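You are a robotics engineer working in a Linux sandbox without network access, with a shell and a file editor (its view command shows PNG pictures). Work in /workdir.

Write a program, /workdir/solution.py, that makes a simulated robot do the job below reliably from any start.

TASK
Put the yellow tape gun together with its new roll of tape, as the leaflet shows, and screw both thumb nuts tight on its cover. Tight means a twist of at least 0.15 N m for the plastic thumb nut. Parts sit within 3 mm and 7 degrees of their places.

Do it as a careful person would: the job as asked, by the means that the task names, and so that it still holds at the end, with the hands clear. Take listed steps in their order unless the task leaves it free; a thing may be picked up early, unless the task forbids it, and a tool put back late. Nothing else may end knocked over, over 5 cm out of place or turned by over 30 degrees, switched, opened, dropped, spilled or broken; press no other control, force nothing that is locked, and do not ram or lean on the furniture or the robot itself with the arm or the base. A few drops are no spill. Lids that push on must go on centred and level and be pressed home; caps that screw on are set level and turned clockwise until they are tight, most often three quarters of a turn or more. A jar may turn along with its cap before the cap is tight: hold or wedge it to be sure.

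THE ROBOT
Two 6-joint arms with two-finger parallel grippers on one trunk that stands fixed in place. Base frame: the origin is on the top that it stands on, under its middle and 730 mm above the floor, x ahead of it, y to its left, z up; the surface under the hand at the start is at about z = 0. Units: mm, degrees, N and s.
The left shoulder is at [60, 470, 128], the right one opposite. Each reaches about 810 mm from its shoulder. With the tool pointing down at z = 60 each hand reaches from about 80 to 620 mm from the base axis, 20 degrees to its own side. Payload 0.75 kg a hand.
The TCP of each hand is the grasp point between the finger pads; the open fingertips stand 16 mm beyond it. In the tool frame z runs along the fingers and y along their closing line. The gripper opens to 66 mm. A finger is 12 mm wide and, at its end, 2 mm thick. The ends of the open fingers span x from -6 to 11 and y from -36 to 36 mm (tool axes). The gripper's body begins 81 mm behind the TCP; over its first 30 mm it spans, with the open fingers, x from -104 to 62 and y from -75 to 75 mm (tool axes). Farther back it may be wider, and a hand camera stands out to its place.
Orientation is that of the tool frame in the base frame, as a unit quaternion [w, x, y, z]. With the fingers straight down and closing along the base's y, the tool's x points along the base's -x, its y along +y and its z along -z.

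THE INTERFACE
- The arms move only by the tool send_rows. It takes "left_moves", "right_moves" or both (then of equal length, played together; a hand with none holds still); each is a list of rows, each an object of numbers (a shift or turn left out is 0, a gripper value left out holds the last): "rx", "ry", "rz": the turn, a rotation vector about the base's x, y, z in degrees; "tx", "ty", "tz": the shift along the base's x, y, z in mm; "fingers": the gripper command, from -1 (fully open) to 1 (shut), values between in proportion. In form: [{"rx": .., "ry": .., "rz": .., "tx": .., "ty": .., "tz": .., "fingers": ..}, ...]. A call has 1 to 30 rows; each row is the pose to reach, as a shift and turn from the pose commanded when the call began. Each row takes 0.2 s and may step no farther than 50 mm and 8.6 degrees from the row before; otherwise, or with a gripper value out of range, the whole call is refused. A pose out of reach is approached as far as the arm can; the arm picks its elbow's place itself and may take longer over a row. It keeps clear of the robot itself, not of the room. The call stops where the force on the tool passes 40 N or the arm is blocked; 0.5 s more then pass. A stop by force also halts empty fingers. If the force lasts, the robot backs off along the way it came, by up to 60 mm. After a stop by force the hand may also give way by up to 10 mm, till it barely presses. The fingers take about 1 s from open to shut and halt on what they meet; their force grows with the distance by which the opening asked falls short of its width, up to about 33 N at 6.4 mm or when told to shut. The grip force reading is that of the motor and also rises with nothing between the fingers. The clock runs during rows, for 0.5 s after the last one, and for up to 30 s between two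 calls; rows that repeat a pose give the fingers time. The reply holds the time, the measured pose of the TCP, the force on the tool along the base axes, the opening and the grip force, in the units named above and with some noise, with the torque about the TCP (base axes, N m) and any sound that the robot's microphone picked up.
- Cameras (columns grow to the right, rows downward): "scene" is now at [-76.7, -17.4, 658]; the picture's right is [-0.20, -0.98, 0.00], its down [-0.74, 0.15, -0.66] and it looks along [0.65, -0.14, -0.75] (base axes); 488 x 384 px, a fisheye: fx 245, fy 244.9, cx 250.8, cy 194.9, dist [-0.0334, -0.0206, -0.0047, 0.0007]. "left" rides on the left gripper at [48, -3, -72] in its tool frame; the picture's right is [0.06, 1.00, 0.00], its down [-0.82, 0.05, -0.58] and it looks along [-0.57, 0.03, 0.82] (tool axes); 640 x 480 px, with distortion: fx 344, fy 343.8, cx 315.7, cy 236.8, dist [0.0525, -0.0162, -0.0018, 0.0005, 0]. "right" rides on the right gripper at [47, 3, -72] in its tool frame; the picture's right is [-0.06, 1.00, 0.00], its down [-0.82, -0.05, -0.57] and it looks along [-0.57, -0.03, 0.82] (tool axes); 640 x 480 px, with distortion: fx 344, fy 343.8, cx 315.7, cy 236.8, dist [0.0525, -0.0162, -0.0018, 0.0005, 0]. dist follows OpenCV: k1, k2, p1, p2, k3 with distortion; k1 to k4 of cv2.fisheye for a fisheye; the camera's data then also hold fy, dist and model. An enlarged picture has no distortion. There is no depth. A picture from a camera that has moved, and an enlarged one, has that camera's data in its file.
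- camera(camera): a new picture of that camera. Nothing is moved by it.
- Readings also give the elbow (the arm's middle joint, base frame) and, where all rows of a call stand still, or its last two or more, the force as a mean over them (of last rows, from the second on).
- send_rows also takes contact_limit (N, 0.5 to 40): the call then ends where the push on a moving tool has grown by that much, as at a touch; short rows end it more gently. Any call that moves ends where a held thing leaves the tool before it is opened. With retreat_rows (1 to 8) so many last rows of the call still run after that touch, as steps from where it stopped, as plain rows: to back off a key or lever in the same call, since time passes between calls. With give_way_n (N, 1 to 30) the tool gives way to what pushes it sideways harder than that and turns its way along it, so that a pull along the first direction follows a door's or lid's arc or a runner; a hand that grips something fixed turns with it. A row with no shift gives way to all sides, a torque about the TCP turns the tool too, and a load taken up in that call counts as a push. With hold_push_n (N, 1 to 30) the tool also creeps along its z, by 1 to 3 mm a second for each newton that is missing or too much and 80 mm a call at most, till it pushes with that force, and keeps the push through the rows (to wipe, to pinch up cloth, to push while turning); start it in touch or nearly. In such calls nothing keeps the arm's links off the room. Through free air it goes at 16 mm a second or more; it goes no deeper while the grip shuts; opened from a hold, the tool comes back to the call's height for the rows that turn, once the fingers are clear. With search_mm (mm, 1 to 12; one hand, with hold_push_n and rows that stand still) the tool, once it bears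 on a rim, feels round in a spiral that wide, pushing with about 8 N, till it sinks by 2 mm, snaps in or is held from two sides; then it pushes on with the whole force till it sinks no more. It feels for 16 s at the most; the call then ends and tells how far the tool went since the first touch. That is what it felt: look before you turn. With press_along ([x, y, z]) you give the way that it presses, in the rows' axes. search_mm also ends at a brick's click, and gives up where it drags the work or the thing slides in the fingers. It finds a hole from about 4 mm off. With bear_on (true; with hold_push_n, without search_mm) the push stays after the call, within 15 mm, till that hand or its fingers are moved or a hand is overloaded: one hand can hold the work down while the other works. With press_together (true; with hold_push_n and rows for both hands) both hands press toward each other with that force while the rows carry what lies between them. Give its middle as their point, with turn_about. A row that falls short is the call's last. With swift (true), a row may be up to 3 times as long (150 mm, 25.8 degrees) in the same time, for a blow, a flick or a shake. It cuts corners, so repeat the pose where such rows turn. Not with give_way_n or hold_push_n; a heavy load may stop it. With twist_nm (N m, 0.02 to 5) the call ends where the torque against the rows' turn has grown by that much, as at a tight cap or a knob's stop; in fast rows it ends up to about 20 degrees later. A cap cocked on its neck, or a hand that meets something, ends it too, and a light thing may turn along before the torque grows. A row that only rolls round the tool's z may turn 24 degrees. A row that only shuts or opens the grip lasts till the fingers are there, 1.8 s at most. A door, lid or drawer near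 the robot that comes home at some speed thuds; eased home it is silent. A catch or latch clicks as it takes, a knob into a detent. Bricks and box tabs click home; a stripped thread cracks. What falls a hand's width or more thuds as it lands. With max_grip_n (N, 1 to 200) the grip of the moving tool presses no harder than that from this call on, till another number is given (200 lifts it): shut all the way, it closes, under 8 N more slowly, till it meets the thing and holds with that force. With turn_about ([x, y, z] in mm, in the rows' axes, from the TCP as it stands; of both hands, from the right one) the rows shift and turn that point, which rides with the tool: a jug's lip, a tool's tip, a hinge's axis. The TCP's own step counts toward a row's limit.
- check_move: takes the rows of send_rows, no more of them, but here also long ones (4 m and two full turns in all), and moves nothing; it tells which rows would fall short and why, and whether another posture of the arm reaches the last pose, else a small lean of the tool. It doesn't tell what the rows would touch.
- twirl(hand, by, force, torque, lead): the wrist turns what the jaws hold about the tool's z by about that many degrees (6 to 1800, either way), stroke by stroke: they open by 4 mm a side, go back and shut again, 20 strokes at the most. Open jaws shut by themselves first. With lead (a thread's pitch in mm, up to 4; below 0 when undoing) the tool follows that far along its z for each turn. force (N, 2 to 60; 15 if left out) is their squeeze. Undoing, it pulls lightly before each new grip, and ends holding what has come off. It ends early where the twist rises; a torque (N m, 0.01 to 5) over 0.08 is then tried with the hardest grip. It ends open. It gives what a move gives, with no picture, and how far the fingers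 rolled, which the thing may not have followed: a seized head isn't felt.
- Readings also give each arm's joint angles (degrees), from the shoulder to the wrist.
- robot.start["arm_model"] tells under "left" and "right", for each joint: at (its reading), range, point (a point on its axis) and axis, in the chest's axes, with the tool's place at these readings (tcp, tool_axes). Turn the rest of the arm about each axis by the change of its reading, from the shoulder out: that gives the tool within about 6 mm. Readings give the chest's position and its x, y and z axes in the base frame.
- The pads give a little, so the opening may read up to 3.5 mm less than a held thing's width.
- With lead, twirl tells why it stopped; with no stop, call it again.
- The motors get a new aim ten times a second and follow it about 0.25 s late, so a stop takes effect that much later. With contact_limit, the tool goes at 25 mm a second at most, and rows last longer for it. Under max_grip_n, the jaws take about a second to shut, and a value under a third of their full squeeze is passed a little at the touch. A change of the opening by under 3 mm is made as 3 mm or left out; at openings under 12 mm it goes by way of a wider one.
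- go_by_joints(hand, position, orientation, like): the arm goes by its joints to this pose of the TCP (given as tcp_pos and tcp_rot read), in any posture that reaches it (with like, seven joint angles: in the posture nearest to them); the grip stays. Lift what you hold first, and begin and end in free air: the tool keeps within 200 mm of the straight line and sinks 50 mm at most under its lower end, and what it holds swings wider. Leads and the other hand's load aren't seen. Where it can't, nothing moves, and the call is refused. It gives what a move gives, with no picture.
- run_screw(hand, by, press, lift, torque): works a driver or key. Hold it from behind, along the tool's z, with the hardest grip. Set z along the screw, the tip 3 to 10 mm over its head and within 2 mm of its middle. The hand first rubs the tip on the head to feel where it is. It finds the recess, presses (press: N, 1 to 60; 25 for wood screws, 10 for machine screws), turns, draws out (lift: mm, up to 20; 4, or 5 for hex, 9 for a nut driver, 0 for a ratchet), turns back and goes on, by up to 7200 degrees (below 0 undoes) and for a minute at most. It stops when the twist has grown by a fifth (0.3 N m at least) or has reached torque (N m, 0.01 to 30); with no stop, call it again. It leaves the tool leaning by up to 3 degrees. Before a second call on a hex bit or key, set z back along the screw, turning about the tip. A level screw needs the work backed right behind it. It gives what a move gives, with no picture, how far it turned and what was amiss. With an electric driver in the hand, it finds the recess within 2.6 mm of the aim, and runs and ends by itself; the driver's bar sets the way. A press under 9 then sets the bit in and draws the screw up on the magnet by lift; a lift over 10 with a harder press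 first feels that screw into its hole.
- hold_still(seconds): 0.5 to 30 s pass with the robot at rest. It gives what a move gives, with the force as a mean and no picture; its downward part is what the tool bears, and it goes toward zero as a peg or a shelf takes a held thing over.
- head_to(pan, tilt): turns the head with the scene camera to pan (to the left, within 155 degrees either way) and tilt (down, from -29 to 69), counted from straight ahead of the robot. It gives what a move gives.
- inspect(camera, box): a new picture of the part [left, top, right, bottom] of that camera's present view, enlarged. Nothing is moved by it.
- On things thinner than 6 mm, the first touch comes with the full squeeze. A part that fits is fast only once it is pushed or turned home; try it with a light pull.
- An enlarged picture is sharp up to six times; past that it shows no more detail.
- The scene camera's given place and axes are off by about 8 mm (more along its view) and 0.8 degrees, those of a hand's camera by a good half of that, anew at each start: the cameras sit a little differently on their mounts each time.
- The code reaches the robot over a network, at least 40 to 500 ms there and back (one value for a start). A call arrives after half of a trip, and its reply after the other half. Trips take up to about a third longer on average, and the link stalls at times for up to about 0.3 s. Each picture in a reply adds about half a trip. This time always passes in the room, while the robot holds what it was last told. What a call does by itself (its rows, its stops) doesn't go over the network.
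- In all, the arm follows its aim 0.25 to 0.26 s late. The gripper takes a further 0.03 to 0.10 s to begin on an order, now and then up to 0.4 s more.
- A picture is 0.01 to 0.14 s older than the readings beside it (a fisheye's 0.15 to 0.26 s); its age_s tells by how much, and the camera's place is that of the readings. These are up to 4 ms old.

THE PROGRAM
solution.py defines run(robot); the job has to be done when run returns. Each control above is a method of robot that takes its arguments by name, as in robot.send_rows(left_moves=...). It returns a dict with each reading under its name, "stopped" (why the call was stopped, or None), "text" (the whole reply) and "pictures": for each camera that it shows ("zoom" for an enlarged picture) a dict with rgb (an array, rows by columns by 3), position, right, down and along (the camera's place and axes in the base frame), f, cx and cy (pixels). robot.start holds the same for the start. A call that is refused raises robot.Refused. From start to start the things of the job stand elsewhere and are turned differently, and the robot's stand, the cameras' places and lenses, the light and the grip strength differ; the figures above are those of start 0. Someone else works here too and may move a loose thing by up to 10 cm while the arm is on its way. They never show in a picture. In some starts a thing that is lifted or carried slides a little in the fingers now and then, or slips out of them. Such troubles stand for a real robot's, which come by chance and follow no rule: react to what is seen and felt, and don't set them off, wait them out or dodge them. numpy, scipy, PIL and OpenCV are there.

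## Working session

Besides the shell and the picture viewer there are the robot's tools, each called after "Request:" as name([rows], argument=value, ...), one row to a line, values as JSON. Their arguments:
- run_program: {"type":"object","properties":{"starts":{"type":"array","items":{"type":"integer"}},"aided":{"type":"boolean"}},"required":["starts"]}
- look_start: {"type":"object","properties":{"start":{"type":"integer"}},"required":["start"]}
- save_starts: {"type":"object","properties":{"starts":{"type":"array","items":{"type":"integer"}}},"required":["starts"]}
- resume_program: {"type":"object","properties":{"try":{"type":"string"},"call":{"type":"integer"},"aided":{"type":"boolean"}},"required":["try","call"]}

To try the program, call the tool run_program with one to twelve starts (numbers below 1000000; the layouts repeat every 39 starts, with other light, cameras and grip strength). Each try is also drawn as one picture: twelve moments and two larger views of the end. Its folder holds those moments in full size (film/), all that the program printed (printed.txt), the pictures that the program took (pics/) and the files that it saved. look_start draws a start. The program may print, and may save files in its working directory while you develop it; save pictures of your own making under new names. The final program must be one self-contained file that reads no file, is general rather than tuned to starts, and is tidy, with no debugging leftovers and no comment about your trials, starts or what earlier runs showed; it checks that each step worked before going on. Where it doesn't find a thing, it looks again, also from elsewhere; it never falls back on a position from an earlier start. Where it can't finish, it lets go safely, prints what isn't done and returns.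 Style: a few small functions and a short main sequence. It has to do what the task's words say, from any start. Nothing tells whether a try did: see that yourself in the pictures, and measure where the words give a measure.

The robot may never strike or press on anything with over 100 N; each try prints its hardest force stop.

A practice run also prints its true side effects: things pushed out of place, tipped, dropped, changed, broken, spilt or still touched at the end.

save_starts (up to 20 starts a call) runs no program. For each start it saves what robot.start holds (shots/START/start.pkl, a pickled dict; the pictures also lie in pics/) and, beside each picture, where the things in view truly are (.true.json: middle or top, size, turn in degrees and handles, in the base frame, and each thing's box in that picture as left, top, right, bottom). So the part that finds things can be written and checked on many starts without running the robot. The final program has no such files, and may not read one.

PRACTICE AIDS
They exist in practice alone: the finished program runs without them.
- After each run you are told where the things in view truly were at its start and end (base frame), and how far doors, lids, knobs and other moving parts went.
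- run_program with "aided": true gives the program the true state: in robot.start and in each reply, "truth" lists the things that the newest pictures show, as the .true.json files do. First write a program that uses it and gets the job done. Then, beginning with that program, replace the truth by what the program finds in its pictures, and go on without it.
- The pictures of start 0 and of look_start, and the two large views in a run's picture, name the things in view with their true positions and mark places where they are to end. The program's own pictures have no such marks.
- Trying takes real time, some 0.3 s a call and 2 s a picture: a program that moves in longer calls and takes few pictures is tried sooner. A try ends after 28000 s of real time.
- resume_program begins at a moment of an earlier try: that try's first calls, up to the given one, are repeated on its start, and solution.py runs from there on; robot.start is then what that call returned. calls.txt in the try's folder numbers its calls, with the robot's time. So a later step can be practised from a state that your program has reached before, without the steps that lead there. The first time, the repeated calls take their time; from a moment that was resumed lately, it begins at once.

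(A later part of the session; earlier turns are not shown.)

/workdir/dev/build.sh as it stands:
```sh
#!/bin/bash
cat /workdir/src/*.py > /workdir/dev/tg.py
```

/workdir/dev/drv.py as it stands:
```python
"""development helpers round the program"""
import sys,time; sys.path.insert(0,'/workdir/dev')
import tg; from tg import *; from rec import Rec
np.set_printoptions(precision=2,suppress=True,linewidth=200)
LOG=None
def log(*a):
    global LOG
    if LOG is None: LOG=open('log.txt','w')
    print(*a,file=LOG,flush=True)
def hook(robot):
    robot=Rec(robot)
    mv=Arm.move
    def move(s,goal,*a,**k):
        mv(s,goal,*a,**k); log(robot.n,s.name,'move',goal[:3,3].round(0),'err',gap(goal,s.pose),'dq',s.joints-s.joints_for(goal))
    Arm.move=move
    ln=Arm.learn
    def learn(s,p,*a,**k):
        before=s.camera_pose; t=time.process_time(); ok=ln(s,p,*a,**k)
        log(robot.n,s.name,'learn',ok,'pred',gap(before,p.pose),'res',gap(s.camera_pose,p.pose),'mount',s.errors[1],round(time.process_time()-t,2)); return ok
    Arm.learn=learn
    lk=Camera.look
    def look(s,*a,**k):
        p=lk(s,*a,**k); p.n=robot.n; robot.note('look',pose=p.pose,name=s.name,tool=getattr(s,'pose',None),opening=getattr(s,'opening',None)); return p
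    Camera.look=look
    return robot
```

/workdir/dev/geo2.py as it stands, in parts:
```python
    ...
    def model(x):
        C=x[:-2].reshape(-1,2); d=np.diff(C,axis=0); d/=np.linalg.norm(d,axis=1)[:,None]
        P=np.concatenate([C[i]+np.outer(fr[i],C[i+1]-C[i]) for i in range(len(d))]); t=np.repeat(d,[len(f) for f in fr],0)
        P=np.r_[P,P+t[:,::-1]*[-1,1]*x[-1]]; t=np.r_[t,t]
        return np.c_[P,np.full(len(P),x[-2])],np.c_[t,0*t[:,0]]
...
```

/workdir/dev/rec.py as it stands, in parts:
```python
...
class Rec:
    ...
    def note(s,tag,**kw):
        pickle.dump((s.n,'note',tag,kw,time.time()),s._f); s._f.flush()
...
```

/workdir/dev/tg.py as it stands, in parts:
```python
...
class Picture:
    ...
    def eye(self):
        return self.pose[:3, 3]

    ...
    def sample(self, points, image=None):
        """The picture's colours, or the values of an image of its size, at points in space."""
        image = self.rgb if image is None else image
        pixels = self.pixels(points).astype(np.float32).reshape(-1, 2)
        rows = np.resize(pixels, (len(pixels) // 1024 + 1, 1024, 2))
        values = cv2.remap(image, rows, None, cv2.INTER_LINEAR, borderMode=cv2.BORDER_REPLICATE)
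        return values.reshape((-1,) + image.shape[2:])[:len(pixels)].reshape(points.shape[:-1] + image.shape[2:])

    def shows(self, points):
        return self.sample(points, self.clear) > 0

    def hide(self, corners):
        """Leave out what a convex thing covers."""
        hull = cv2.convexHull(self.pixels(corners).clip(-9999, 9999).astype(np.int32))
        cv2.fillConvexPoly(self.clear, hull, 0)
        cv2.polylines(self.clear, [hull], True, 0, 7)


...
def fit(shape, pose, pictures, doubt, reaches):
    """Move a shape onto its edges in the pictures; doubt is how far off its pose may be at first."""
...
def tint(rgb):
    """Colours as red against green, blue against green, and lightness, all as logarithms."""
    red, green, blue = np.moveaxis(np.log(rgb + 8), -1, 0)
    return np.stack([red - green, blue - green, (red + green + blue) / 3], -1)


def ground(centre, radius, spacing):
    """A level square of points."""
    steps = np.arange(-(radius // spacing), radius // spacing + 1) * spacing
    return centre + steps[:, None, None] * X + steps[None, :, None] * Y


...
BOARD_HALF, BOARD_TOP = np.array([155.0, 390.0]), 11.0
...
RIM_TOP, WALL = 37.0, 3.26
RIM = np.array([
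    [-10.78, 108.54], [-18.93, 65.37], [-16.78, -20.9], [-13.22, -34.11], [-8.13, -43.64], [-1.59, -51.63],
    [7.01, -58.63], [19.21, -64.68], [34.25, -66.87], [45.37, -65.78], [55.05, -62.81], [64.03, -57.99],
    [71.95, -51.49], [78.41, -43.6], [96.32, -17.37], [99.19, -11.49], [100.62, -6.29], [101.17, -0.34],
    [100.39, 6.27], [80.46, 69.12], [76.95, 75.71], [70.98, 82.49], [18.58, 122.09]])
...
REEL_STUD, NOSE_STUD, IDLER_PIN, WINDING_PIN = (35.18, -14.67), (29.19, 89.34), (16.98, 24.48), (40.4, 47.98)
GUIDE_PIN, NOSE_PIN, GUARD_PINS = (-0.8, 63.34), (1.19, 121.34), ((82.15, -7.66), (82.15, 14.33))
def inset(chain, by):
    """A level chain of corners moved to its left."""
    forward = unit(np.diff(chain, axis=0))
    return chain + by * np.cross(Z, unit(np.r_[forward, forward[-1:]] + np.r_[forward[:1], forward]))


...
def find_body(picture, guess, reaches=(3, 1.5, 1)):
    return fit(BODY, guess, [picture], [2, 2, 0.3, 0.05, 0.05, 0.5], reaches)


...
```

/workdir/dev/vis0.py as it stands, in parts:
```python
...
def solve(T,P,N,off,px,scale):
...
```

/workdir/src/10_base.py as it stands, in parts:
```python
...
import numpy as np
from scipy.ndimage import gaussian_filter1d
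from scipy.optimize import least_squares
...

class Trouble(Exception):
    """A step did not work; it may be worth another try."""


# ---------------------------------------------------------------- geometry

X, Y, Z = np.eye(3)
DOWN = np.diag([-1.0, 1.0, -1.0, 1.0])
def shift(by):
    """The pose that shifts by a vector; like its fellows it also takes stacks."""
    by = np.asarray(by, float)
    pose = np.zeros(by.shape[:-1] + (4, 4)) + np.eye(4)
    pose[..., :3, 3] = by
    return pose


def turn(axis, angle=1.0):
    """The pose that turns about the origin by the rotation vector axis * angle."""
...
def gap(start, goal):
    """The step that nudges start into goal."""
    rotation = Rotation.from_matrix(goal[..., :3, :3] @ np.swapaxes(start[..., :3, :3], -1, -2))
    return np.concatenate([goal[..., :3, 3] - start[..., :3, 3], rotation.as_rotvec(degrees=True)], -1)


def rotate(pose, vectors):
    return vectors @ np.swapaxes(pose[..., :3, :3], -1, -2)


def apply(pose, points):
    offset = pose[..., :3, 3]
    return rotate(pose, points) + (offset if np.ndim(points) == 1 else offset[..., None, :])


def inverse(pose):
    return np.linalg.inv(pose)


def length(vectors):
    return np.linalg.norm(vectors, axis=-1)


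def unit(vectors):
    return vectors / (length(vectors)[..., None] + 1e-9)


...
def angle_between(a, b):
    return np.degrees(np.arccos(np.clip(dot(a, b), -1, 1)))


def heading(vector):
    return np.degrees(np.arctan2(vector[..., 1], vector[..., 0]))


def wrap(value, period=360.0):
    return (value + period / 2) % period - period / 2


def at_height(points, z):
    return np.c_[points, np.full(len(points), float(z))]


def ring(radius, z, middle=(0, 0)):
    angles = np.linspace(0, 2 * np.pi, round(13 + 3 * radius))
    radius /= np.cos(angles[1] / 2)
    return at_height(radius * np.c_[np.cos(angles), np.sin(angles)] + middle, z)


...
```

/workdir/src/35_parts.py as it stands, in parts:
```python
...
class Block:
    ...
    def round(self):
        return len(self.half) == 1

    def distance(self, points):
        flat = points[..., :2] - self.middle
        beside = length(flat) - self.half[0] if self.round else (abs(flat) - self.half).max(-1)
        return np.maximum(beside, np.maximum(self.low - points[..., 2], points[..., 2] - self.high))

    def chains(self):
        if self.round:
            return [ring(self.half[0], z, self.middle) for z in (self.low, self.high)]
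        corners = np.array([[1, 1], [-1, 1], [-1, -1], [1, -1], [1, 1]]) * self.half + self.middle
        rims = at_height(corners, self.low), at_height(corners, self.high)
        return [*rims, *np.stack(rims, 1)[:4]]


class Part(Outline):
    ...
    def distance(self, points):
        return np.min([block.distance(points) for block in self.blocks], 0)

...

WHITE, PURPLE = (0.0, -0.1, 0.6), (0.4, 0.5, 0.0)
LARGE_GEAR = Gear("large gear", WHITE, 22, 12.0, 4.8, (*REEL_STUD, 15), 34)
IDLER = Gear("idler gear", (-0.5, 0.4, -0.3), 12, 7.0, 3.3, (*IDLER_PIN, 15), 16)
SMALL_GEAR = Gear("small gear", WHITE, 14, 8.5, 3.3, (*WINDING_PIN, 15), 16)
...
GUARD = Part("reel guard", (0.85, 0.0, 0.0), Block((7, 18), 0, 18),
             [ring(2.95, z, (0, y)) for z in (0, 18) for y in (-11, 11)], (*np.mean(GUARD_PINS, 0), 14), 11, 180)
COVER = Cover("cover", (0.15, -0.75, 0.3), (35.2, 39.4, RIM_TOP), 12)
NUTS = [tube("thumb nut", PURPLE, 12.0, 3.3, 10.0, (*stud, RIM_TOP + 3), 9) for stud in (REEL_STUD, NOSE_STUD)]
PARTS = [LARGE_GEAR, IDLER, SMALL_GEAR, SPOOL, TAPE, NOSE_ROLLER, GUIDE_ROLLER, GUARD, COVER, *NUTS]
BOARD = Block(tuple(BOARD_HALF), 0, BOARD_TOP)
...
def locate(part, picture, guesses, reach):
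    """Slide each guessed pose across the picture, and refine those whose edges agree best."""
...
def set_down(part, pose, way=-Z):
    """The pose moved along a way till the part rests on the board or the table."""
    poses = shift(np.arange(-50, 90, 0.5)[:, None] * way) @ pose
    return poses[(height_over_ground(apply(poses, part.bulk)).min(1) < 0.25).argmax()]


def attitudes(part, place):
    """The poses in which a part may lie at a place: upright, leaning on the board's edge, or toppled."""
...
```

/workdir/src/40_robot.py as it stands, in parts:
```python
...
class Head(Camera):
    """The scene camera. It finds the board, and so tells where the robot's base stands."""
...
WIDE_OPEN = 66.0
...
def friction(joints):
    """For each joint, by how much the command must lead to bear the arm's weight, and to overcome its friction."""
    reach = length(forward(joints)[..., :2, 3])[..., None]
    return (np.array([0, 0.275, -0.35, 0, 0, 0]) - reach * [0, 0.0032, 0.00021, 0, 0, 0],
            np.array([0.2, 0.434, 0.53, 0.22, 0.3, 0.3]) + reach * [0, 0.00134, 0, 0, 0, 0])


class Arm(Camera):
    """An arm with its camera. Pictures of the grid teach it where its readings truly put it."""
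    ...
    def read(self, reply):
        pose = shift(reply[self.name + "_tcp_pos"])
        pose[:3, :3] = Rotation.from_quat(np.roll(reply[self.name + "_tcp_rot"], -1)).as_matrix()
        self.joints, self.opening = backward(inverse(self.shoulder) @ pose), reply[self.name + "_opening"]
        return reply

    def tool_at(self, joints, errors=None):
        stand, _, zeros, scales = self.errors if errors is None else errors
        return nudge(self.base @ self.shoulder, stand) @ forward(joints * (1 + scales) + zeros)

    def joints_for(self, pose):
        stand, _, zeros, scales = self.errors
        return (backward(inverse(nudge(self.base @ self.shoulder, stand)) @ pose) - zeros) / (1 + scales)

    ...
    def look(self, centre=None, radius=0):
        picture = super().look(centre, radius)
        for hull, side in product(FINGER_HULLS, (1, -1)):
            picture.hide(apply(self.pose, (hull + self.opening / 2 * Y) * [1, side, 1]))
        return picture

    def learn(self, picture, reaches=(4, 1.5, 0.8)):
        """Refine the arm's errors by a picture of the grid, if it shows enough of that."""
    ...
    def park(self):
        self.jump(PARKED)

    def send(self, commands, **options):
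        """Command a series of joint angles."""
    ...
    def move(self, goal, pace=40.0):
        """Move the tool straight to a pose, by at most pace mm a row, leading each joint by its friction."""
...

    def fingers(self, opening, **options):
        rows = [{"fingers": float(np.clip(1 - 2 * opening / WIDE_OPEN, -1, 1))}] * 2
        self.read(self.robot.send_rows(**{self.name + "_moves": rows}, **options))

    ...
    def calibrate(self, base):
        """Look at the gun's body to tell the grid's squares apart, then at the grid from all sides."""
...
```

View /workdir/dev/v.png

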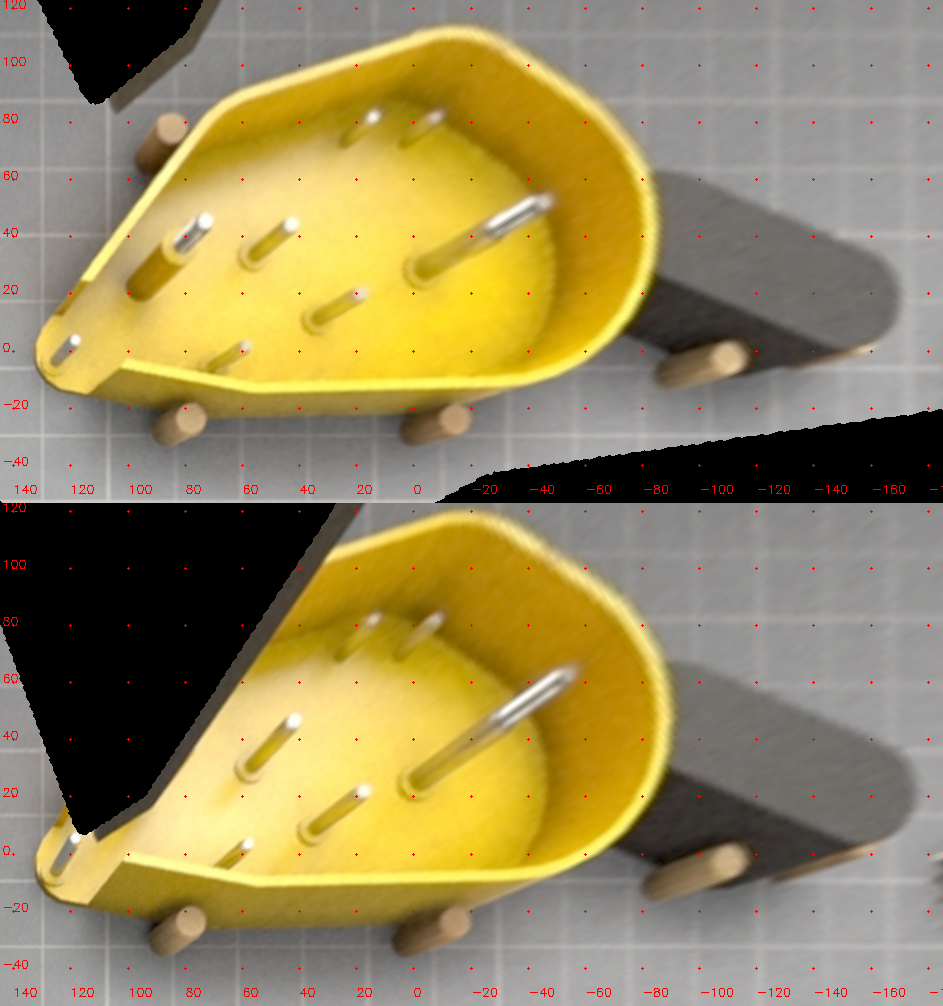

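```bash
cd /workdir; cat > src/50_bench.py <<'E'
# ---------------------------------------------------------------- the bench

def prism(outline, top):
    return np.r_[at_height(outline, 0), at_height(outline, top)]


def post(middle, radius, top):
    return prism(ring(radius, 0, middle)[:, :2], top)


# Things are given by the corners of their convex pieces.
WALLS = np.stack([at_height(RIM, RIM_TOP), inset(at_height(RIM, RIM_TOP), WALL), at_height(RIM, BOARD_TOP)], 1)
GUN = [prism([*RIM, [8, 133], [-9, 131]], 14), *np.concatenate([WALLS[:-1], WALLS[1:]], 1),
       prism([[15, -66], [-9, -108], [-14, -150], [-5, -165], [25, -160], [64, -104], [55, -64]], 35),
       post(REEL_STUD, 4.5, 49), post(NOSE_STUD, 6, 49), *(post(pin, 2.5, 25) for pin in GUARD_PINS),
       *(post(pin, 3, 31) for pin in (IDLER_PIN, WINDING_PIN, GUIDE_PIN, NOSE_PIN)),
       *(post(peg, 6, 25) for peg in ((-25, 78), (-25, -14), (78, 86)))]
LEAFLET = [prism(list(product((165 + 0.45 * z, 400), (-270, 270))), z + 10) for z in range(0, 260, 10)]
BOARD_CORNERS = np.concatenate(BOARD.chains())


def pieces(part, pose):
    return [apply(pose, np.concatenate(block.chains())) for block in part.blocks]


def settle(part, match, picture):
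    """The pose of a part that was seen, made to agree with the ground that it lies on."""
    pose = match.pose
    up = rotate(pose, pose[2, :3].round())
    if angle_between(unit(up), Z) < 7 and length(up) < 1.1:
        middle = apply(pose, part.middle)
        pose = shift(middle) @ turn(np.degrees(np.cross(up, Z))) @ shift(-middle) @ pose
        doubt = [2, 2, 0.1, 0.1, 0.1, 3]
    else:
        doubt = [2, 2, 1, 3, 3, 3]
    pose = set_down(part, pose, unit(pose[:3, 3] - picture.eye))
    return fit(part, pose, [picture], doubt, (1.6, 1.0)).pose


class Survey:
    """A map of the colours on the bench as compared with the board's grey, and of what stands out from the ground."""
    POINTS = ground(np.array([-50, 0, 20]), 540, 2.0)[110:-110]

    def __init__(self, head, hidden):
        self.head, colours, shown = head, [], []
        for points in np.array_split(self.POINTS, 3, 1):
            picture = head.look(points.mean((0, 1)), 340)
            for corners in hidden:
                picture.hide(corners)
            colours.append(tint(picture.sample(points)))
            shown.append(picture.shows(points))
        colours = cv2.GaussianBlur(np.hstack(colours), (0, 0), 0.7)
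        self.colours = colours - np.median(colours[BOARD.distance(self.POINTS) < 10], 0)
        odd = [length((colours - median_filter(colours, 81, axes=axis)) / [0.2, 0.2, 0.3]) for axis in (0, 1)]
        self.odd = np.minimum(*odd).clip(0, 1) ** 2 * np.hstack(shown)

    def find(self, part, misses):
        """Look closely at the patches of a part's colour and size, less keenly where a hand has missed it."""
        spread = np.array([0.13, 0.15, 0.5]) + 0.2 * length(part.colour[:2])
        alike = self.odd * np.exp(-0.5 * length((self.colours - part.colour) / spread) ** 2)
        size = 20 if part is COVER else part.radius
        score = cv2.GaussianBlur(alike, (0, 0), 0.3 * size) - 1.5 * cv2.GaussianBlur(alike, (0, 0), 0.75 * size)
        for place in misses:
            score[length(self.POINTS - place) < 30] *= 0.6
        for _ in range(6):
            place = self.POINTS.reshape(-1, 3)[score.argmax()]
            picture = self.head.look(place, part.radius + 35)
            match = locate(part, picture, attitudes(part, place), 8 + 0.5 * size)
            if match.share > 0.42:
                self.odd[length(self.POINTS - apply(match.pose, part.middle)) < size + 8] = 0
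                return settle(part, match, picture)
            score[length(self.POINTS - place) < size + 5] = 0
        return None


class Relief:
    """How high things stand at each square mm, and how high within some margins round it."""
    MARGINS, WEIGHTS = (0, 2, 5, 12), (6.0, 1.0, 0.25, 0.05)
    HALF = np.array([600, 900])

    def __init__(self, things):
        self.heights = np.zeros(2 * self.HALF[::-1] + 1, np.uint8)
        for corners in sorted(things, key=lambda corners: corners[:, 2].max()):
            cv2.fillConvexPoly(self.heights, cv2.convexHull(self.cells(corners)), corners[:, 2].max())
        discs = [cv2.getStructuringElement(cv2.MORPH_ELLIPSE, (2 * margin + 1,) * 2) for margin in self.MARGINS]
        self.around = np.stack([cv2.dilate(self.heights, disc) for disc in discs], -1)

    def cells(self, points):
        return (points[..., :2].clip(-self.HALF, self.HALF) + self.HALF + 0.5).astype(np.int32)

    def crowding(self, points):
        """The cost of putting each set of points so near to things."""
        x, y = np.moveaxis(self.cells(points), -1, 0)
        return (self.around[y, x] - points[..., 2:].astype(np.float32)).max(-2).clip(0, 12) @ self.WEIGHTS

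    def free_spot(self, radius, near):
        """A spot on the board near a point, with room for a thing of some radius."""
        room = cv2.distanceTransform((self.heights <= BOARD_TOP).astype(np.uint8), cv2.DIST_L2, 5)
        spots = at_height(list(product(range(-120, 100, 10), range(-350, 351, 10))), BOARD_TOP)
        x, y = self.cells(spots).T
        return spots[(length(spots - near) - 30 * room[y, x].clip(0, radius + 25)).argmin()]


# ---------------------------------------------------------------- choosing a grasp

def hand_points(opening):
    """Points on the fingers and on the gripper's body, in the tool's frame."""
    up, across = np.array(list(product((0, 4, 8, 12, 17, 24, 34, 48), (-1, 0, 1)))).T
    finger = np.c_[3.5 + across * (5 + 0.37 * up), opening / 2 + 1.6 + 0.45 * up, 16 - up]
    body = [[62, 15, -60], [45, 22, -55], [15, 75, -78], [-15, 75, -78], [-40, 30, -78], [-72, 28, -78], [-104, 25, -78],
            [-104, 0, -78], [80, 25, -100], [35, 35, -200], [-35, 35, -200]]
    return np.concatenate([np.r_[finger, body] * [1, side, 1] for side in (1, -1)])


def grasps(part):
    """The tool poses in a part's frame from which the fingers can take it, and its width in each."""
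    grip, poses, widths = part.grip, [], []
    for yaw, pitch in product(range(0, 360, 15 if grip.round else 90), (0, 15, -15, 28, -28, 39, -39, 51, -51)):
        lean = np.radians(pitch)
        height = max(grip.high - 4, grip.low + 2.5 + 5.4 * np.cos(lean) + 5 * abs(np.sin(lean)))
        pinch = [0 if part in NUTS else 3.5, 0, 10.5]
        poses.append(turn(Z, yaw) @ shift([3.5 * np.sin(lean), 0, height]) @ turn(Y, pitch) @ DOWN @ inverse(shift(pinch)))
        widths.append(2 * grip.half[0 if yaw % 180 else -1])
    return np.array(poses), np.array(widths)


def aloft(poses):
    """Where the tool is clear to turn, before or after it visits a pose."""
    return shift(poses[..., :3, 3].clip([-130, -999, 105], [70, 999, 999]) - poses[..., :3, 3]) @ poses


def awkwardness(arms, relief, part, poses, slack):
    """The cost of holding a part, by arm, by the part's pose and by grasp, with the fingers slack mm wider than it."""
    holds, widths = grasps(part)
    tools = poses[:, None] @ holds
    cost = relief.crowding(apply(tools, np.array([hand_points(width + slack) for width in widths])))
    cost += (angle_between(tools[..., :3, 2], -Z) / 18) ** 2 + 4 * (-tools[..., 2, 0]).clip(0)
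    visited = np.array([tools, tools @ shift(-APPROACH * Z), aloft(tools)])
    leeway = np.array([arm.leeway(visited).min(0) for arm in arms])
    return cost + 0.3 * (10 - leeway).clip(0) + HOPELESS * (leeway < 0)


@dataclass
class Plan:
    arm: Arm
    grasp: np.ndarray   # the tool's pose in the part's frame
    width: float
    target: np.ndarray  # the part's pose at the end
    final: bool         # whether that is its seat


def plan_move(arms, relief, part, pose, seat, whim):
    """Choose how to take a part to its seat, or else to a spot from which that is easier. whim varies the choice."""
    holds, widths = grasps(part)
    spins = turn(Z, np.arange(0, 360, 15))
    seats = seat @ spins[::1 if part.grip.round else 12 if part is GUARD else 24]
    take = awkwardness(arms, relief, part, pose[None], SLACK)
    take += np.random.default_rng(whim).uniform(0, 2 * whim, take.shape)
    put = 1.5 * awkwardness(arms, relief, part, seats, 4)
    if part in NUTS:
        put += HOPELESS * (holds[:, 2, 2] > -0.99)
    options = [(take + put, seats, True)]
    for near in apply(arms[0].base, np.array([[230, 0, 0], [280, 200, 0], [280, -200, 0]])):
        rests = shift(relief.free_spot(part.radius, near)) @ spins
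        rest = awkwardness(arms, relief, part, rests, SLACK)
        onward = (rest + put.min(1, keepdims=True)).min((0, 2), keepdims=True).clip(0, HOPELESS / 3)
        options.append((take + rest + onward + 8, rests, False))
    costs, targets, final = min(options, key=lambda option: option[0].min())
    if costs.min() > HOPELESS:
        raise Trouble(f"no hand can take the {part.name} where it lies")
    arm, target, grasp = np.unravel_index(costs.argmin(), costs.shape)
    return Plan(arms[arm], holds[grasp], widths[grasp], targets[target], final)


E
cat > src/60_handling.py <<'E'
# ---------------------------------------------------------------- handling

def spun_like(pose, model, period=None):
    """A pose spun about its own z, by whole periods if one is given, to be most like a model."""
    relative = inverse(pose) @ model
    angle = heading(relative[:2, 0] + relative[1::-1, 1] * [1, -1])
    return pose @ turn(Z, angle - (wrap(angle, period) if period else 0))


def see(arm, part, pose, reach):
    """Find a part near a pose with the hand's camera."""
    picture = arm.look(apply(pose, part.middle), part.radius + reach)
    spins = np.linspace(-12, 12, 7) if part.period else [0]
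    return locate(part, picture, pose @ turn(Z, spins), reach), picture


def pick(plan, part, pose):
    """Take a part and lift it. Gives its pose in the tool's frame."""
    arm = plan.arm
    arm.move(aloft(pose @ plan.grasp))
    arm.move(pose @ plan.grasp @ shift(-APPROACH * Z))
    arm.learn(arm.look())
    match, picture = see(arm, part, pose, 12)
    if match.share < 0.45:
        raise Missed(f"the {part.name} is not where it was seen")
    pose = settle(part, match, picture)
    goal = spun_like(pose, arm.pose @ inverse(plan.grasp), None if part.grip.round else 180) @ plan.grasp
    arm.fingers(plan.width + SLACK)
    arm.move(goal @ shift(-16 * Z))
    arm.arrive(goal, 1.6)
    held = inverse(arm.pose) @ pose
    arm.fingers(0, max_grip_n=GRIP)
    if not -4 < arm.opening - plan.width < 2.5:
        raise Trouble(f"the fingers did not close on the {part.name}")
    arm.move(shift(APPROACH * Z) @ arm.pose, 12)
    arm.move(aloft(arm.pose))
    return shift(-apply(held, part.middle)[1] * Y) @ held


def in_hand(arm, part, held):
    """Measure how a part sits in the fingers."""
    match, picture = see(arm, part, arm.pose @ held, 8)
    if match.share < 0.4:
        raise Trouble(f"the {part.name} has slipped")
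    unmoved = fit(part.rim if part is COVER else part, arm.pose @ held, [picture], [0.7, 0.7, 0.5, 1, 1, 3], (1.6, 1.2, 1.0, 1.0))
    return inverse(arm.pose) @ (unmoved if unmoved.share > match.share - 0.05 else match).pose


def let_go(arm, width):
    arm.fingers(width + 4)
    arm.move(shift(30 * Z) @ arm.pose, 8)
    arm.fingers(WIDE_OPEN)


def put_down(plan, part, held):
    arm = plan.arm
    arm.move(aloft(plan.target @ plan.grasp), 25)
    held = in_hand(arm, part, held)
    goal = spun_like(plan.target, arm.pose @ held) @ inverse(held)
    arm.move(shift(15 * Z) @ goal, 15)
    arm.move(goal, 4)
    let_go(arm, plan.width + 4)


def meshed(gear, seat, mate, mate_pose):
    """A gear's seat, spun so that a gap faces the tooth of its mate."""
    toward = heading(seat[:3, 3] - mate_pose[:3, 3])
    tooth = toward + 180 + ((toward - heading(mate_pose[:3, 0])) / mate.period - 0.5) * gear.period
    return shift(seat[:3, 3]) @ turn(Z, tooth)


def thread_on(arm, part, held, seat):
    """Bring a held part's hole over its pin and dip it till it has taken. Gives its pose in the tool's frame."""
    for attempt in range(8):
        held = in_hand(arm, part, held)
        mouth = shift(part.entry * Z) @ spun_like(seat, arm.pose @ held, part.period)
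        arm.move(shift(4 * Z) @ mouth @ inverse(held), 12)
        arm.steer(held, shift(0.25 * attempt * turn(Z, 137 * attempt)[:3, 0]) @ mouth)
        arm.dip(held, mouth[2, 3] - 6)
        if (arm.pose @ held)[2, 3] < mouth[2, 3] - 3:
            return held
        arm.move(shift(15 * Z) @ arm.pose, 8)
    raise Trouble(f"the {part.name} does not go onto its pin")


def lower(arm, part, held, seat):
    """Slide a part down its pin, wiggling it where it catches."""
    for wiggle in (0, 0, 4, -4, 9, -9, 14, -14):
        pose = arm.pose @ held
        if pose[2, 3] < seat[2, 3] + 1.5:
            return
        goal = shift((seat[2, 3] - 1 - pose[2, 3]) * Z) @ pose @ turn(Z, wiggle * part.grip.round)
        arm.move(goal @ inverse(held), 4)


class Job:
    """The work, and what is known about it."""

    def __init__(self, robot):
        self.arms = [Arm(robot, name) for name in ("left", "right")]
        self.head = Head(robot)
        for arm in self.arms:
            arm.calibrate(self.head.base)
            arm.park()
        stands = [post((0, 0), 55, 12), post((0, 0), 25, 250)]
        stands += [post((60, y), radius, top) for y in (470, -470) for radius, top in ((105, 12), (72, 250))]
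        self.fixtures = [*GUN, *LEAFLET, *(apply(self.head.base, corners) for corners in stands)]
        self.body, self.seated = np.eye(4), {}

    def survey(self, misses):
        """The poses of the loose parts that are in sight."""
        survey = Survey(self.head, self.fixtures)
        loose = sorted((part for part in PARTS if part not in self.seated), key=lambda part: -length(part.colour[:2]))
        poses = {part: survey.find(part, misses.get(part, [])) for part in loose}
        return {part: pose for part, pose in poses.items() if pose is not None}

    def find_seat(self, arm, part):
        """Where a part's seat is as reckoned by an arm that hovers over it."""
        picture = arm.look()
        arm.learn(picture)
        match = find_body(picture, self.body)
        if match.share > 0.5 and COVER not in self.seated:
            self.body = match.pose
        seat = arm.camera_pose @ inverse(picture.pose) @ self.body @ part.seat
        mate = {IDLER: LARGE_GEAR, SMALL_GEAR: IDLER}.get(part)
        return meshed(part, seat, mate, self.seated[mate]) if mate else seat

    def fit_in(self, plan, part, held):
        arm = plan.arm
        arm.move(shift((70 - plan.target[2, 3]) * Z) @ plan.target @ plan.grasp, 25)
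        seat = self.find_seat(arm, part)
        held = thread_on(arm, part, held, seat)
        lower(arm, part, held, seat)
        seat = spun_like(seat, arm.pose @ held)
        let_go(arm, plan.width)
        match, _ = see(arm, part, seat, 6)
        self.seated[part] = match.pose

    def try_part(self, part, misses, whim):
        loose = self.survey({part: misses})
        if part not in loose:
            raise Trouble(f"the {part.name} is not in sight")
        pose = loose.pop(part)
        others = [corners for item in {**loose, **self.seated}.items() for corners in pieces(*item)]
        plan = plan_move(self.arms, Relief([BOARD_CORNERS, *self.fixtures, *others]), part, pose, self.body @ part.seat, whim)
        held = pick(plan, part, pose)
        if plan.final:
            self.fit_in(plan, part, held)
        else:
            put_down(plan, part, held)
        plan.arm.move(shift(40 * Z) @ aloft(plan.arm.pose))
        plan.arm.park()


E
python3 - <<'E'
s=open('src/10_base.py').read()
s=s.replace('import gaussian_filter1d','import gaussian_filter1d, median_filter')
s=s.replace('''

class Trouble''','''
APPROACH = 45.0  # how far off the hand stops for a look at a part
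SLACK = 12.0     # how much wider than a part the fingers come
GRIP = 18.0      # N
HOPELESS = 200.0  # the cost of a plan that cannot work


class Trouble''',1)
s=s.replace('''another try."""
''','''another try."""


class Missed(Trouble):
    """A part was not found at the place where it was sought."""
''')
open('src/10_base.py','w').write(s)
s=open('src/35_parts.py').read()
s=s.replace('(0.0, -0.1, 0.6), (0.4','(0.0, -0.1, 0.45), (0.4')
open('src/35_parts.py','w').write(s)
s=open('src/40_robot.py').read()
s=s.replace('''    def fingers(self''','''    def arrive(self, goal, tolerance):
        """Move gently to a pose, and again till the tool is there."""
        for _ in range(4):
            self.move(goal, 6)
            if length(gap(self.pose, goal)[:3]) < tolerance:
                return
        if length(gap(self.pose, goal)[:3]) > 2.5 * tolerance:
            raise Trouble(f"something is in the way of the {self.name} hand")

    def slopes(self, held):
        """The step that a held thing makes for one degree of each joint."""
        return gap(self.pose @ held, self.tool_at(self.joints + 0.1 * np.eye(6)) @ held) / 0.1

    def ease(self, steps, rows, lead):
        """Turn some joints a little, while friction keeps the others still."""
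        sag, grip = friction(self.joints)
        path = self.joints + sag + np.linspace(0, steps, rows + 1)[1:]
        self.send([*(path + lead * grip * np.sign(steps))[[*range(rows), -1]], path[-1]])

    def steer(self, held, goal):
        """Coax a held thing to where a dip will take it through a goal."""
        joints, axes = [0, 4, 5, 1], [0, 1, 5, 2]
        for attempt in range(20):
            slopes = self.slopes(held)[joints]
            wanted = np.linalg.solve(slopes[:, axes].T, gap(self.pose @ held, goal)[axes])[:3]
            misses = abs(wanted) * [length(slopes[0, :2]), length(slopes[1, :2]), 0.3]
            if length(misses) < 0.45 + 0.02 * attempt:
                return
            steps = np.zeros(6)
            steps[joints[:3]] = wanted * (misses > 0.26)
            self.ease(steps, 1, 0.8)

    def dip(self, held, height):
        """Lower a held thing by the shoulder alone."""
        self.ease(np.eye(6)[1] * (height - (self.pose @ held)[2, 3]) / self.slopes(held)[1, 2], 4, 1.0)

    def fingers(self''')
open('src/40_robot.py','w').write(s)
s=open('dev/drv.py').read()
s=s.replace('''    return robot
''','''    def wrapf(name,fn,owner=tg):
        f=getattr(owner,name)
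        def g(*a,**k):
            t=time.process_time(); r=f(*a,**k); log(robot.n,name,*fn(r,*a,**k),f'[{time.process_time()-t:.1f}s]'); return r
        setattr(owner,name,g)
    tilt=lambda p:round(float(angle_between(p[:3,2],Z)),1)
    def loc(r,part,p,g,reach):
        robot.note('match',part=PARTS.index(part),pose=r.pose); return part.name,r.pose[:3,3],'tilt',tilt(r.pose),'share',round(r.share,2),r.count,'from guess',gap(g[len(g)//2],r.pose) if len(g) in(1,7) else ''
    wrapf('locate',loc)
    wrapf('settle',lambda r,part,m,p:(part.name,r[:3,3],tilt(r)))
    wrapf('plan_move',lambda r,arms,rel,part,pose,*a:('=====',part.name,r.arm.name,'final',r.final,'w',r.width,'target',r.target[:3,3],'q take',r.arm.joints_for(pose@r.grasp).round(),'q put',r.arm.joints_for(r.target@r.grasp).round(),'pitch',180-tilt(r.grasp)))
    wrapf('in_hand',lambda r,arm,part,held:(part.name,r[:3,3],'change',gap(held,r),'open',arm.opening))
    wrapf('steer',lambda r,s,held,goal:('left',gap(goal,s.pose@held)),Arm)
    def dip(r,s,held,h): return 'at',(s.pose@held)[:3,3],'wanted z',round(h,1)
    wrapf('dip',dip,Arm)
    wrapf('fingers',lambda r,s,o,**k:(o,s.opening),Arm)
    wrapf('find_seat',lambda r,s,arm,part:(r[:3,3],'body',gap(np.eye(4),s.body)),Job)
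    wrapf('lower',lambda r,arm,part,held,seat:(gap(seat,arm.pose@held)[:3],))
    return robot
''')
open('dev/drv.py','w').write(s)
E
bash dev/build.sh
cat > solution.py <<'E'
import sys; sys.path.insert(0,'/workdir/dev')
from drv import *
import traceback
def run(robot):
    robot=hook(robot)
    try:
        job=Job(robot)
        for part in PARTS[:9]:
            for k in range(2):
                if part not in job.seated: job.try_part(part,[],0)
    except Exception: log(traceback.format_exc())
E
```

```text
(no output)
```

Request:
run_program(starts=[9])

```text
start 9: the program ran to its end; ended at 602 s after 359 calls; force stops 0; side effects: none; picture: runs/015_start9/film.png
truly, at the start (base frame, mm): large reel gear middle [265.0, -155.0, 22.0], turned -90.0 degrees; idler gear middle [198.0, -70.0, 22.0], turned 16.0 degrees; small winding gear middle [377.0, -436.0, 22.0], turned -16.0 degrees; adhesive tape roll middle [455.0, -515.0, 17.0], turned -40.0 degrees; take-up spool middle [448.0, -397.0, 18.0], turned 76.0 degrees; nose roller middle [152.0, -225.0, 10.0], turned 27.0 degrees; reel guard middle [160.0, 135.0, 9.0], turned 134.0 degrees; tape gun cover middle [407.0, 156.0, 19.0], turned 83.0 degrees; plastic thumb nut middle [250.0, -28.0, 16.0], turned -102.0 degrees; plastic thumb nut middle [270.0, 235.0, 16.0], turned -132.0 degrees; wooden stamp middle [290.0, 620.0, 11.0], turned -82.0 degrees; box leaflet middle [518.0, 780.0, 133.0], turned -90.0 degrees; tape gun body middle [386.0, -142.0, 30.0], turned -90.0 degrees; grey project board middle [345.0, -130.0, 13.0], turned -90.0 degrees
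truly, at the end (base frame, mm): large reel gear middle [364.0, -178.0, 26.0], turned -91.0 degrees; idler gear middle [345.0, -139.0, 26.0], turned 8.0 degrees; adhesive tape roll middle [365.0, -178.0, 27.0], turned -11.0 degrees; nose roller middle [326.0, -43.0, 25.0], turned -22.0 degrees; reel guard middle [411.0, -158.0, 23.0], turned 92.0 degrees; tape gun cover middle [404.0, -40.0, 40.0], turned -134.0 degrees; plastic thumb nut middle [232.0, -61.0, 16.0], turned -101.0 degrees; plastic thumb nut middle [248.0, 202.0, 16.0], turned -131.0 degrees; grey project board middle [329.0, -163.0, 13.0], turned -89.0 degrees; tape gun body middle [370.0, -175.0, 30.0], turned -88.0 degrees; tape gun leaflet middle [610.0, -130.0, 133.0], turned -90.0 degrees; white tray middle [230.0, -730.0, 14.0], turned -90.0 degrees
```

```bash
cd /workdir; grep -v -E ' (move|learn) ' runs/015_start9/log.txt | cut -c1-190 | head -70; tail -12 runs/015_start9/log.txt
```

```text
10 fingers 66.0 66.0 [0.0s]
29 fingers 66.0 66.0 [0.0s]
51 locate guide roller [ -91.19 -263.5     9.64] tilt 0.4 share 0.96 91 from guess  [0.0s]
51 settle guide roller [ -92.14 -262.57   11.19] 0.0 [0.0s]
52 locate reel guard [-185.79  264.49    2.43] tilt 0.2 share 0.96 171 from guess  [0.1s]
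52 settle reel guard [-184.93  265.04    0.15] 0.0 [0.0s]
53 locate cover [ 67.84 276.17  10.24] tilt 0.2 share 0.93 228 from guess  [0.1s]
53 settle cover [ 68.09 276.63  11.01] 0.0 [0.0s]
54 locate take-up spool [ 100.1  -264.86   13.99] tilt 0.7 share 0.87 123 from guess [ 4.1  -4.86  1.14 -0.47 -0.51 -5.71] [0.0s]
54 settle take-up spool [ 102.4  -266.49   11.22] 0.0 [0.0s]
55 locate idler gear [-147.06   60.26   11.18] tilt 0.1 share 0.91 226 from guess  [0.1s]
55 settle idler gear [-147.05   60.27   11.18] 0.0 [0.0s]
56 locate thumb nut [-76.34 363.72  13.48] tilt 0.9 share 0.9 96 from guess [-0.34 -0.28 -1.52 -0.95 -0.09 -4.48] [0.0s]
56 settle thumb nut [-74.92 364.86  11.01] 0.0 [0.0s]
57 locate thumb nut [-96.48 102.31  13.65] tilt 0.5 share 0.88 94 from guess [-0.48  0.31 -1.35  0.29  0.35 -3.01] [0.0s]
57 settle thumb nut [-94.99 102.19  11.01] 0.0 [0.0s]
58 locate tape roll [ 107.9  -383.06   13.22] tilt 0.1 share 0.95 196 from guess  [0.1s]
58 settle tape roll [ 109.89 -384.9    10.95] 0.0 [0.0s]
59 locate large gear [-80.84 -24.42  12.42] tilt 0.0 share 0.86 344 from guess  [0.1s]
59 settle large gear [-80.11 -24.72  11.16] 0.0 [0.0s]
60 locate small gear [  31.24 -305.18   11.85] tilt 0.1 share 0.84 212 from guess  [0.1s]
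60 settle small gear [  31.76 -305.64   11.15] 0.0 [0.0s]
61 locate nose roller [-195.89  -92.14    7.59] tilt 0.3 share 0.96 107 from guess  [0.0s]
61 settle nose roller [-192.98  -94.69   -0.01] 0.0 [0.0s]
61 plan_move ===== large gear right final True w 24.0 target [ 35.18 -14.67  15.  ] q take [ 56.  14. 110.   1.  57.  -6.] q put [ 45.  27.  88.   1.  66. -10.] pitch 0.0 [0.3s]
65 locate large gear [-79.92 -24.74  11.51] tilt 0.0 share 0.89 351 from guess [ 0.19 -0.01  0.35 -0.01  0.02  0.05] [0.1s]
65 settle large gear [-79.86 -24.62  11.12] 0.0 [0.0s]
66 fingers 36.0 36.0 [0.0s]
69 fingers 0 22.9 [0.0s]
73 find_seat [ 35.28 -14.59  14.91] body [-0.02  0.05 -0.04 -0.01 -0.    0.05] [0.1s]
74 locate large gear [ 35.64 -13.43  70.05] tilt 0.2 share 0.91 253 from guess [-0.08 -0.01 -0.15  0.13  0.02 -0.14] [0.1s]
74 in_hand large gear [ 3.16  0.06 24.74] change [ 0.06  0.06  0.14 -0.08 -0.1   0.14] open 22.9 [0.1s]
77 steer left [ 0.4  -0.06  2.96 -0.06 -0.01 -0.12] [0.0s]
78 dip at [ 34.59 -15.56  41.76] wanted z 42.9 [0.0s]
79 lower [-0.21 -0.89  0.53] [0.0s]
80 fingers 28.0 27.9 [0.0s]
82 fingers 66.0 65.8 [0.0s]
83 locate large gear [ 35.05 -15.3   15.21] tilt 0.1 share 0.92 363 from guess [-0.23 -0.71  0.31  0.07 -0.02 -0.17] [0.1s]
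89 locate guide roller [ -91.35 -263.33    9.91] tilt 0.4 share 0.94 89 from guess  [0.0s]
89 settle guide roller [ -92.08 -262.63   11.07] 0.0 [0.0s]
90 locate reel guard [-185.82  264.46    2.57] tilt 0.3 share 0.96 171 from guess  [0.1s]
90 settle reel guard [-184.8   265.11   -0.16] 0.0 [0.0s]
91 locate cover [ 67.75 276.18  10.33] tilt 0.2 share 0.94 231 from guess  [0.1s]
91 settle cover [ 68.01 276.57  11.1 ] 0.0 [0.0s]
92 locate take-up spool [ 100.71 -265.43   13.12] tilt 0.6 share 0.87 122 from guess [ 2.71 -3.43  0.27 -0.56  0.02 -3.69] [0.0s]
92 settle take-up spool [ 102.53 -266.6    11.05] 0.0 [0.0s]
93 locate idler gear [-147.02   60.24   11.09] tilt 0.1 share 0.9 223 from guess  [0.1s]
93 settle idler gear [-147.01   60.25   11.09] 0.0 [0.0s]
94 locate thumb nut [-76.57 363.78  13.67] tilt 0.7 share 0.85 92 from guess [-0.57 -0.22 -1.33 -0.24  0.63  2.74] [0.0s]
94 settle thumb nut [-75.04 364.8   11.2 ] 0.0 [0.0s]
95 locate thumb nut [-96.49 102.35  13.65] tilt 0.6 share 0.86 92 from guess [-0.49  0.35 -1.35  0.52  0.35  3.11] [0.0s]
95 settle thumb nut [-94.99 102.19  11.01] 0.0 [0.0s]
96 locate tape roll [ 108.06 -383.19   13.06] tilt 0.0 share 0.95 195 from guess  [0.1s]
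96 settle tape roll [ 109.76 -384.78   11.11] 0.0 [0.0s]
97 locate small gear [  31.22 -305.17   11.86] tilt 0.1 share 0.84 212 from guess  [0.1s]
97 settle small gear [  31.75 -305.63   11.16] 0.0 [0.0s]
98 locate nose roller [-195.88  -92.14    7.56] tilt 0.3 share 0.96 107 from guess  [0.0s]
98 settle nose roller [-192.97  -94.7    -0.04] 0.0 [0.0s]
98 plan_move ===== idler gear right final True w 14.0 target [16.93 24.55 14.95] q take [ 70.  21.  99.   1.  61. -45.] q put [ 50.  30.  84.   1.  68. -50.] pitch 0.0 [0.3s]
103 locate idler gear [-146.69   60.01   11.54] tilt 0.0 share 0.95 234 from guess [ 0.32 -0.24  0.45  0.02 -0.05  0.06] [0.1s]
103 settle idler gear [-146.75   60.14   11.1 ] 0.0 [0.0s]
104 fingers 26.0 26.6 [0.0s]
107 fingers 0 12.9 [0.0s]
111 find_seat [16.76 23.79 15.05] body [-0.29 -0.67 -0.01 -0.01 -0.   -0.  ] [0.1s]
112 locate idler gear [16.4  25.26 71.29] tilt 0.1 share 0.9 133 from guess [-0.07  0.12 -0.08 -0.23 -0.09  0.12] [0.1s]
112 in_hand idler gear [ 3.4   0.03 24.29] change [-0.12  0.04  0.05  0.03  0.24 -0.12] open 12.9 [0.1s]
116 steer left [ 0.6   0.2   2.34 -0.1   0.   -0.02] [0.0s]
117 dip at [16.17 23.24 24.86] wanted z 25.1 [0.0s]
118 lower [-0.82 -0.3  -0.2 ] [0.0s]
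119 fingers 18.0 17.8 [0.0s]
    arm.move(shift((70 - plan.target[2, 3]) * Z) @ plan.target @ plan.grasp, 25)
    ~~~~~~~~^^^^^^^^^^^^^^^^^^^^^^^^^^^^^^^^^^^^^^^^^^^^^^^^^^^^^^^^^^^^^^^^^^^^
  File "/workdir/dev/drv.py", line 14, in move
    mv(s,goal,*a,**k); log(robot.n,s.name,'move',goal[:3,3].round(0),'err',gap(goal,s.pose),'dq',s.joints-s.joints_for(goal))
    ~~^^^^^^^^^^^^^^^
  File "/workdir/dev/tg.py", line 701, in move
    self.send([*commands, commands[-1], commands[-1], end + sag[-1]])
    ~~~~~~~~~^^^^^^^^^^^^^^^^^^^^^^^^^^^^^^^^^^^^^^^^^^^^^^^^^^^^^^^^
  File "/workdir/dev/tg.py", line 686, in send
    raise Trouble(f"the {self.name} arm was stopped: {reply['stopped']}")
tg.Trouble: the left arm was stopped: stopped in row 18 (left hand): the held thing left the tool; the commanded pose is now the measured one
```

```bash
cd /workdir; grep -E ' (plan_move|find_seat|in_hand|steer|dip|lower) ' runs/015_start9/log.txt | cut -c1-170 | tail -n +13; grep learn runs/015_start9/log.txt | tail -n +17 | cut -c1-125
```

```text
136 plan_move ===== small gear right final True w 17.0 target [40.11 47.31 14.98] q take [   6.    4.  124.    1.   53. -119.] q put [ 50.  36.  73.   1.  72. -65.] pitch
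151 find_seat [39.4  46.99 15.04] body [-0.79 -1.15  0.02 -0.01 -0.    0.24] [0.1s]
152 in_hand small gear [ 3.43  0.06 23.92] change [-0.19  0.1  -0.35 -0.21  0.01 -3.13] open 16.1 [0.1s]
155 steer left [ 0.22  0.66  2.72  0.29 -0.22  0.17] [0.0s]
156 dip at [39.15 47.03 24.81] wanted z 25.0 [0.0s]
157 lower [-0.1   0.72 -0.03] [0.0s]
174 plan_move ===== take-up spool right final True w 28.9 target [39.4  47.   21.02] q take [ 10.  17. 106.   2.  58. -70.] q put [ 49.  36.  73.   1.  73. -36.] pitch 0.
187 find_seat [39.48 46.98 21.07] body [-0.73 -1.02 -0.02 -0.01 -0.    0.28] [0.1s]
188 in_hand take-up spool [ 4.3   0.06 20.86] change [-0.07  0.06  0.39  0.08 -0.18  0.03] open 27.6 [0.0s]
192 steer left [ 0.22  0.46  1.16  0.13 -0.35 -0.11] [0.0s]
193 dip at [39.23 46.92 31.11] wanted z 30.1 [0.0s]
194 lower [-0.4   0.02 -0.46] [0.0s]
210 plan_move ===== tape roll right final True w 54.0 target [ 34.52 -15.52  20.99] q take [  -7.   18.  106.    2.   58. -125.] q put [  45.   26.   90.    1.   65. -100
224 find_seat [ 34.57 -15.3   20.97] body [-0.69 -0.97 -0.05 -0.01 -0.    0.28] [0.1s]
225 in_hand tape roll [ 3.25  0.02 18.56] change [-0.02  0.03  0.48  0.19 -0.16  0.04] open 52.9 [0.0s]
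229 steer left [ 1.01  0.57  3.94 -0.12  0.07  0.12] [0.0s]
230 dip at [ 34.09 -16.28  27.58] wanted z 30.0 [0.0s]
231 lower [-0.42 -0.23  0.21] [0.0s]
246 plan_move ===== nose roller right final True w 21.1 target [ -0.09 120.38  14.93] q take [ 69.  -3. 136.   1.  48. -22.] q put [57. 44. 58.  1. 79. 32.] pitch 0.0 [0.
259 find_seat [ -0.08 120.1   14.95] body [-0.61 -1.23 -0.04 -0.01 -0.    0.32] [0.1s]
260 in_hand nose roller [ 3.34  0.04 24.62] change [ 0.18  0.06  0.4  -0.19 -0.13 -0.01] open 18.8 [0.0s]
263 steer left [ 0.61  0.21  1.27  0.03 -0.05  0.17] [0.0s]
264 dip at [  0.31 120.15  26.22] wanted z 25.0 [0.0s]
265 lower [ 0.45  0.79 -0.23] [0.0s]
279 plan_move ===== guide roller right final True w 14.0 target [-1.77 62.11 14.95] q take [ 23.  -3. 135.  -1.  64.  -1.] q put [49. 41. 66. 13. 85. 52.] pitch 15.0 [0.3
292 find_seat [-1.58 62.35 14.96] body [-0.6  -0.91  0.04 -0.01 -0.01  0.21] [0.1s]
293 in_hand guide roller [ 1.99  0.06 24.34] change [ 0.74  0.08  0.33 -0.04 -0.05  0.05] open 12.4 [0.0s]
296 steer left [ 0.68  0.42  2.56  0.04 -0.18  0.12] [0.0s]
297 dip at [-1.32 62.35 26.75] wanted z 25.0 [0.0s]
298 lower [ 0.06 -0.37  0.59] [0.0s]
311 plan_move ===== reel guard right final True w 36 target [81.54  2.73 14.04] q take [  86.   44.   66.  -23.   52. -120.] q put [  52.   25.   98.  -31.   45. -102.] p
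328 find_seat [81.57  2.7  13.92] body [-0.67 -1.14  0.05 -0.01 -0.01  0.19] [0.1s]
329 in_hand reel guard [-1.4   0.13 24.43] change [ 0.04  0.12  0.43 -0.08 -0.1   0.01] open 35.2 [0.1s]
332 steer left [ 0.72  0.76  4.09  0.74 -0.17 -0.12] [0.0s]
333 dip at [80.92  2.1  19.79] wanted z 18.9 [0.0s]
334 lower [ 0.27 -0.46  0.3 ] [0.0s]
346 plan_move ===== cover left final True w 14 target [34.4  38.37 37.05] q take [-51.  46.  61.  19.  93.  42.] q put [ -55.   47.   53.  -19.   57. -140.] pitch 28.0 [0
64 right learn True pred [ 0.16  0.06 -0.01  0.06 -0.01 -0.02] res [ 0.08 -0.   -0.01  0.04 -0.01 -0.01] mount [-0.5   4.5  -
73 right learn True pred [-0.21  0.12  0.12 -0.02 -0.03 -0.02] res [-0.18  0.07  0.06 -0.02 -0.02 -0.02] mount [-0.49  4.5  -
102 right learn True pred [ 0.04 -0.   -0.01  0.04  0.06  0.05] res [ 0.06 -0.   -0.03  0.02  0.03  0.04] mount [-0.5   4.51 
111 right learn True pred [-0.3   0.05 -0.08 -0.01 -0.05 -0.1 ] res [-0.26  0.01 -0.07 -0.   -0.05 -0.09] mount [-0.51  4.5  
140 right learn True pred [-0.14 -0.15  1.01 -0.03 -0.16 -0.1 ] res [-0.07 -0.06  0.18  0.06 -0.02 -0.02] mount [-0.5   4.51 
151 right learn True pred [-0.29 -0.15 -0.02  0.06 -0.11 -0.01] res [-0.25 -0.13 -0.03  0.05 -0.09 -0.  ] mount [-0.51  4.53 
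177 right learn True pred [-0.04  0.01  0.12 -0.1   0.03  0.08] res [-0.01  0.    0.07 -0.05  0.04  0.06] mount [-0.5   4.53 
187 right learn True pred [-0.07  0.02 -0.16  0.07 -0.02  0.02] res [-0.07  0.01 -0.14  0.07 -0.01  0.02] mount [-0.51  4.53 
214 right learn True pred [-0.07 -0.22 -0.67  0.13 -0.06  0.02] res [-0.05 -0.12 -0.26  0.04 -0.06  0.02] mount [-0.53  4.54 
224 right learn True pred [ 0.16  0.15  0.02 -0.12  0.06  0.06] res [ 0.14  0.14  0.01 -0.11  0.05  0.05] mount [-0.53  4.54 
250 right learn True pred [-0.07 -0.2   0.4  -0.02  0.04 -0.05] res [-0.04 -0.09  0.34 -0.01  0.04 -0.05] mount [-0.52  4.54 
259 right learn True pred [ 0.03 -0.24  0.02  0.09  0.02  0.03] res [ 0.03 -0.21 -0.01  0.08  0.02  0.02] mount [-0.52  4.53 
282 right learn True pred [ 0.07 -0.25  0.42  0.02  0.08 -0.04] res [ 0.1  -0.18  0.31  0.02  0.07 -0.04] mount [-0.53  4.5  
292 right learn True pred [ 0.1   0.15  0.11 -0.    0.06 -0.06] res [ 0.09  0.11  0.08 -0.    0.05 -0.05] mount [-0.52  4.5  
316 right learn True pred [ 0.34 -0.42  0.16  0.13 -0.18  0.04] res [ 0.1  -0.46  0.14  0.13 -0.13  0.07] mount [-0.5   4.52 
328 right learn True pred [-0.17 -0.18  0.19 -0.07 -0.05 -0.13] res [-0.22 -0.1   0.15 -0.05 -0.04 -0.08] mount [-0.51  4.52 
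350 left learn True pred [-0.29  0.17  0.27  0.13  0.08  0.05] res [-0.1  -0.01  0.09  0.06  0.03  0.02] mount [-1.84  4.14  
```

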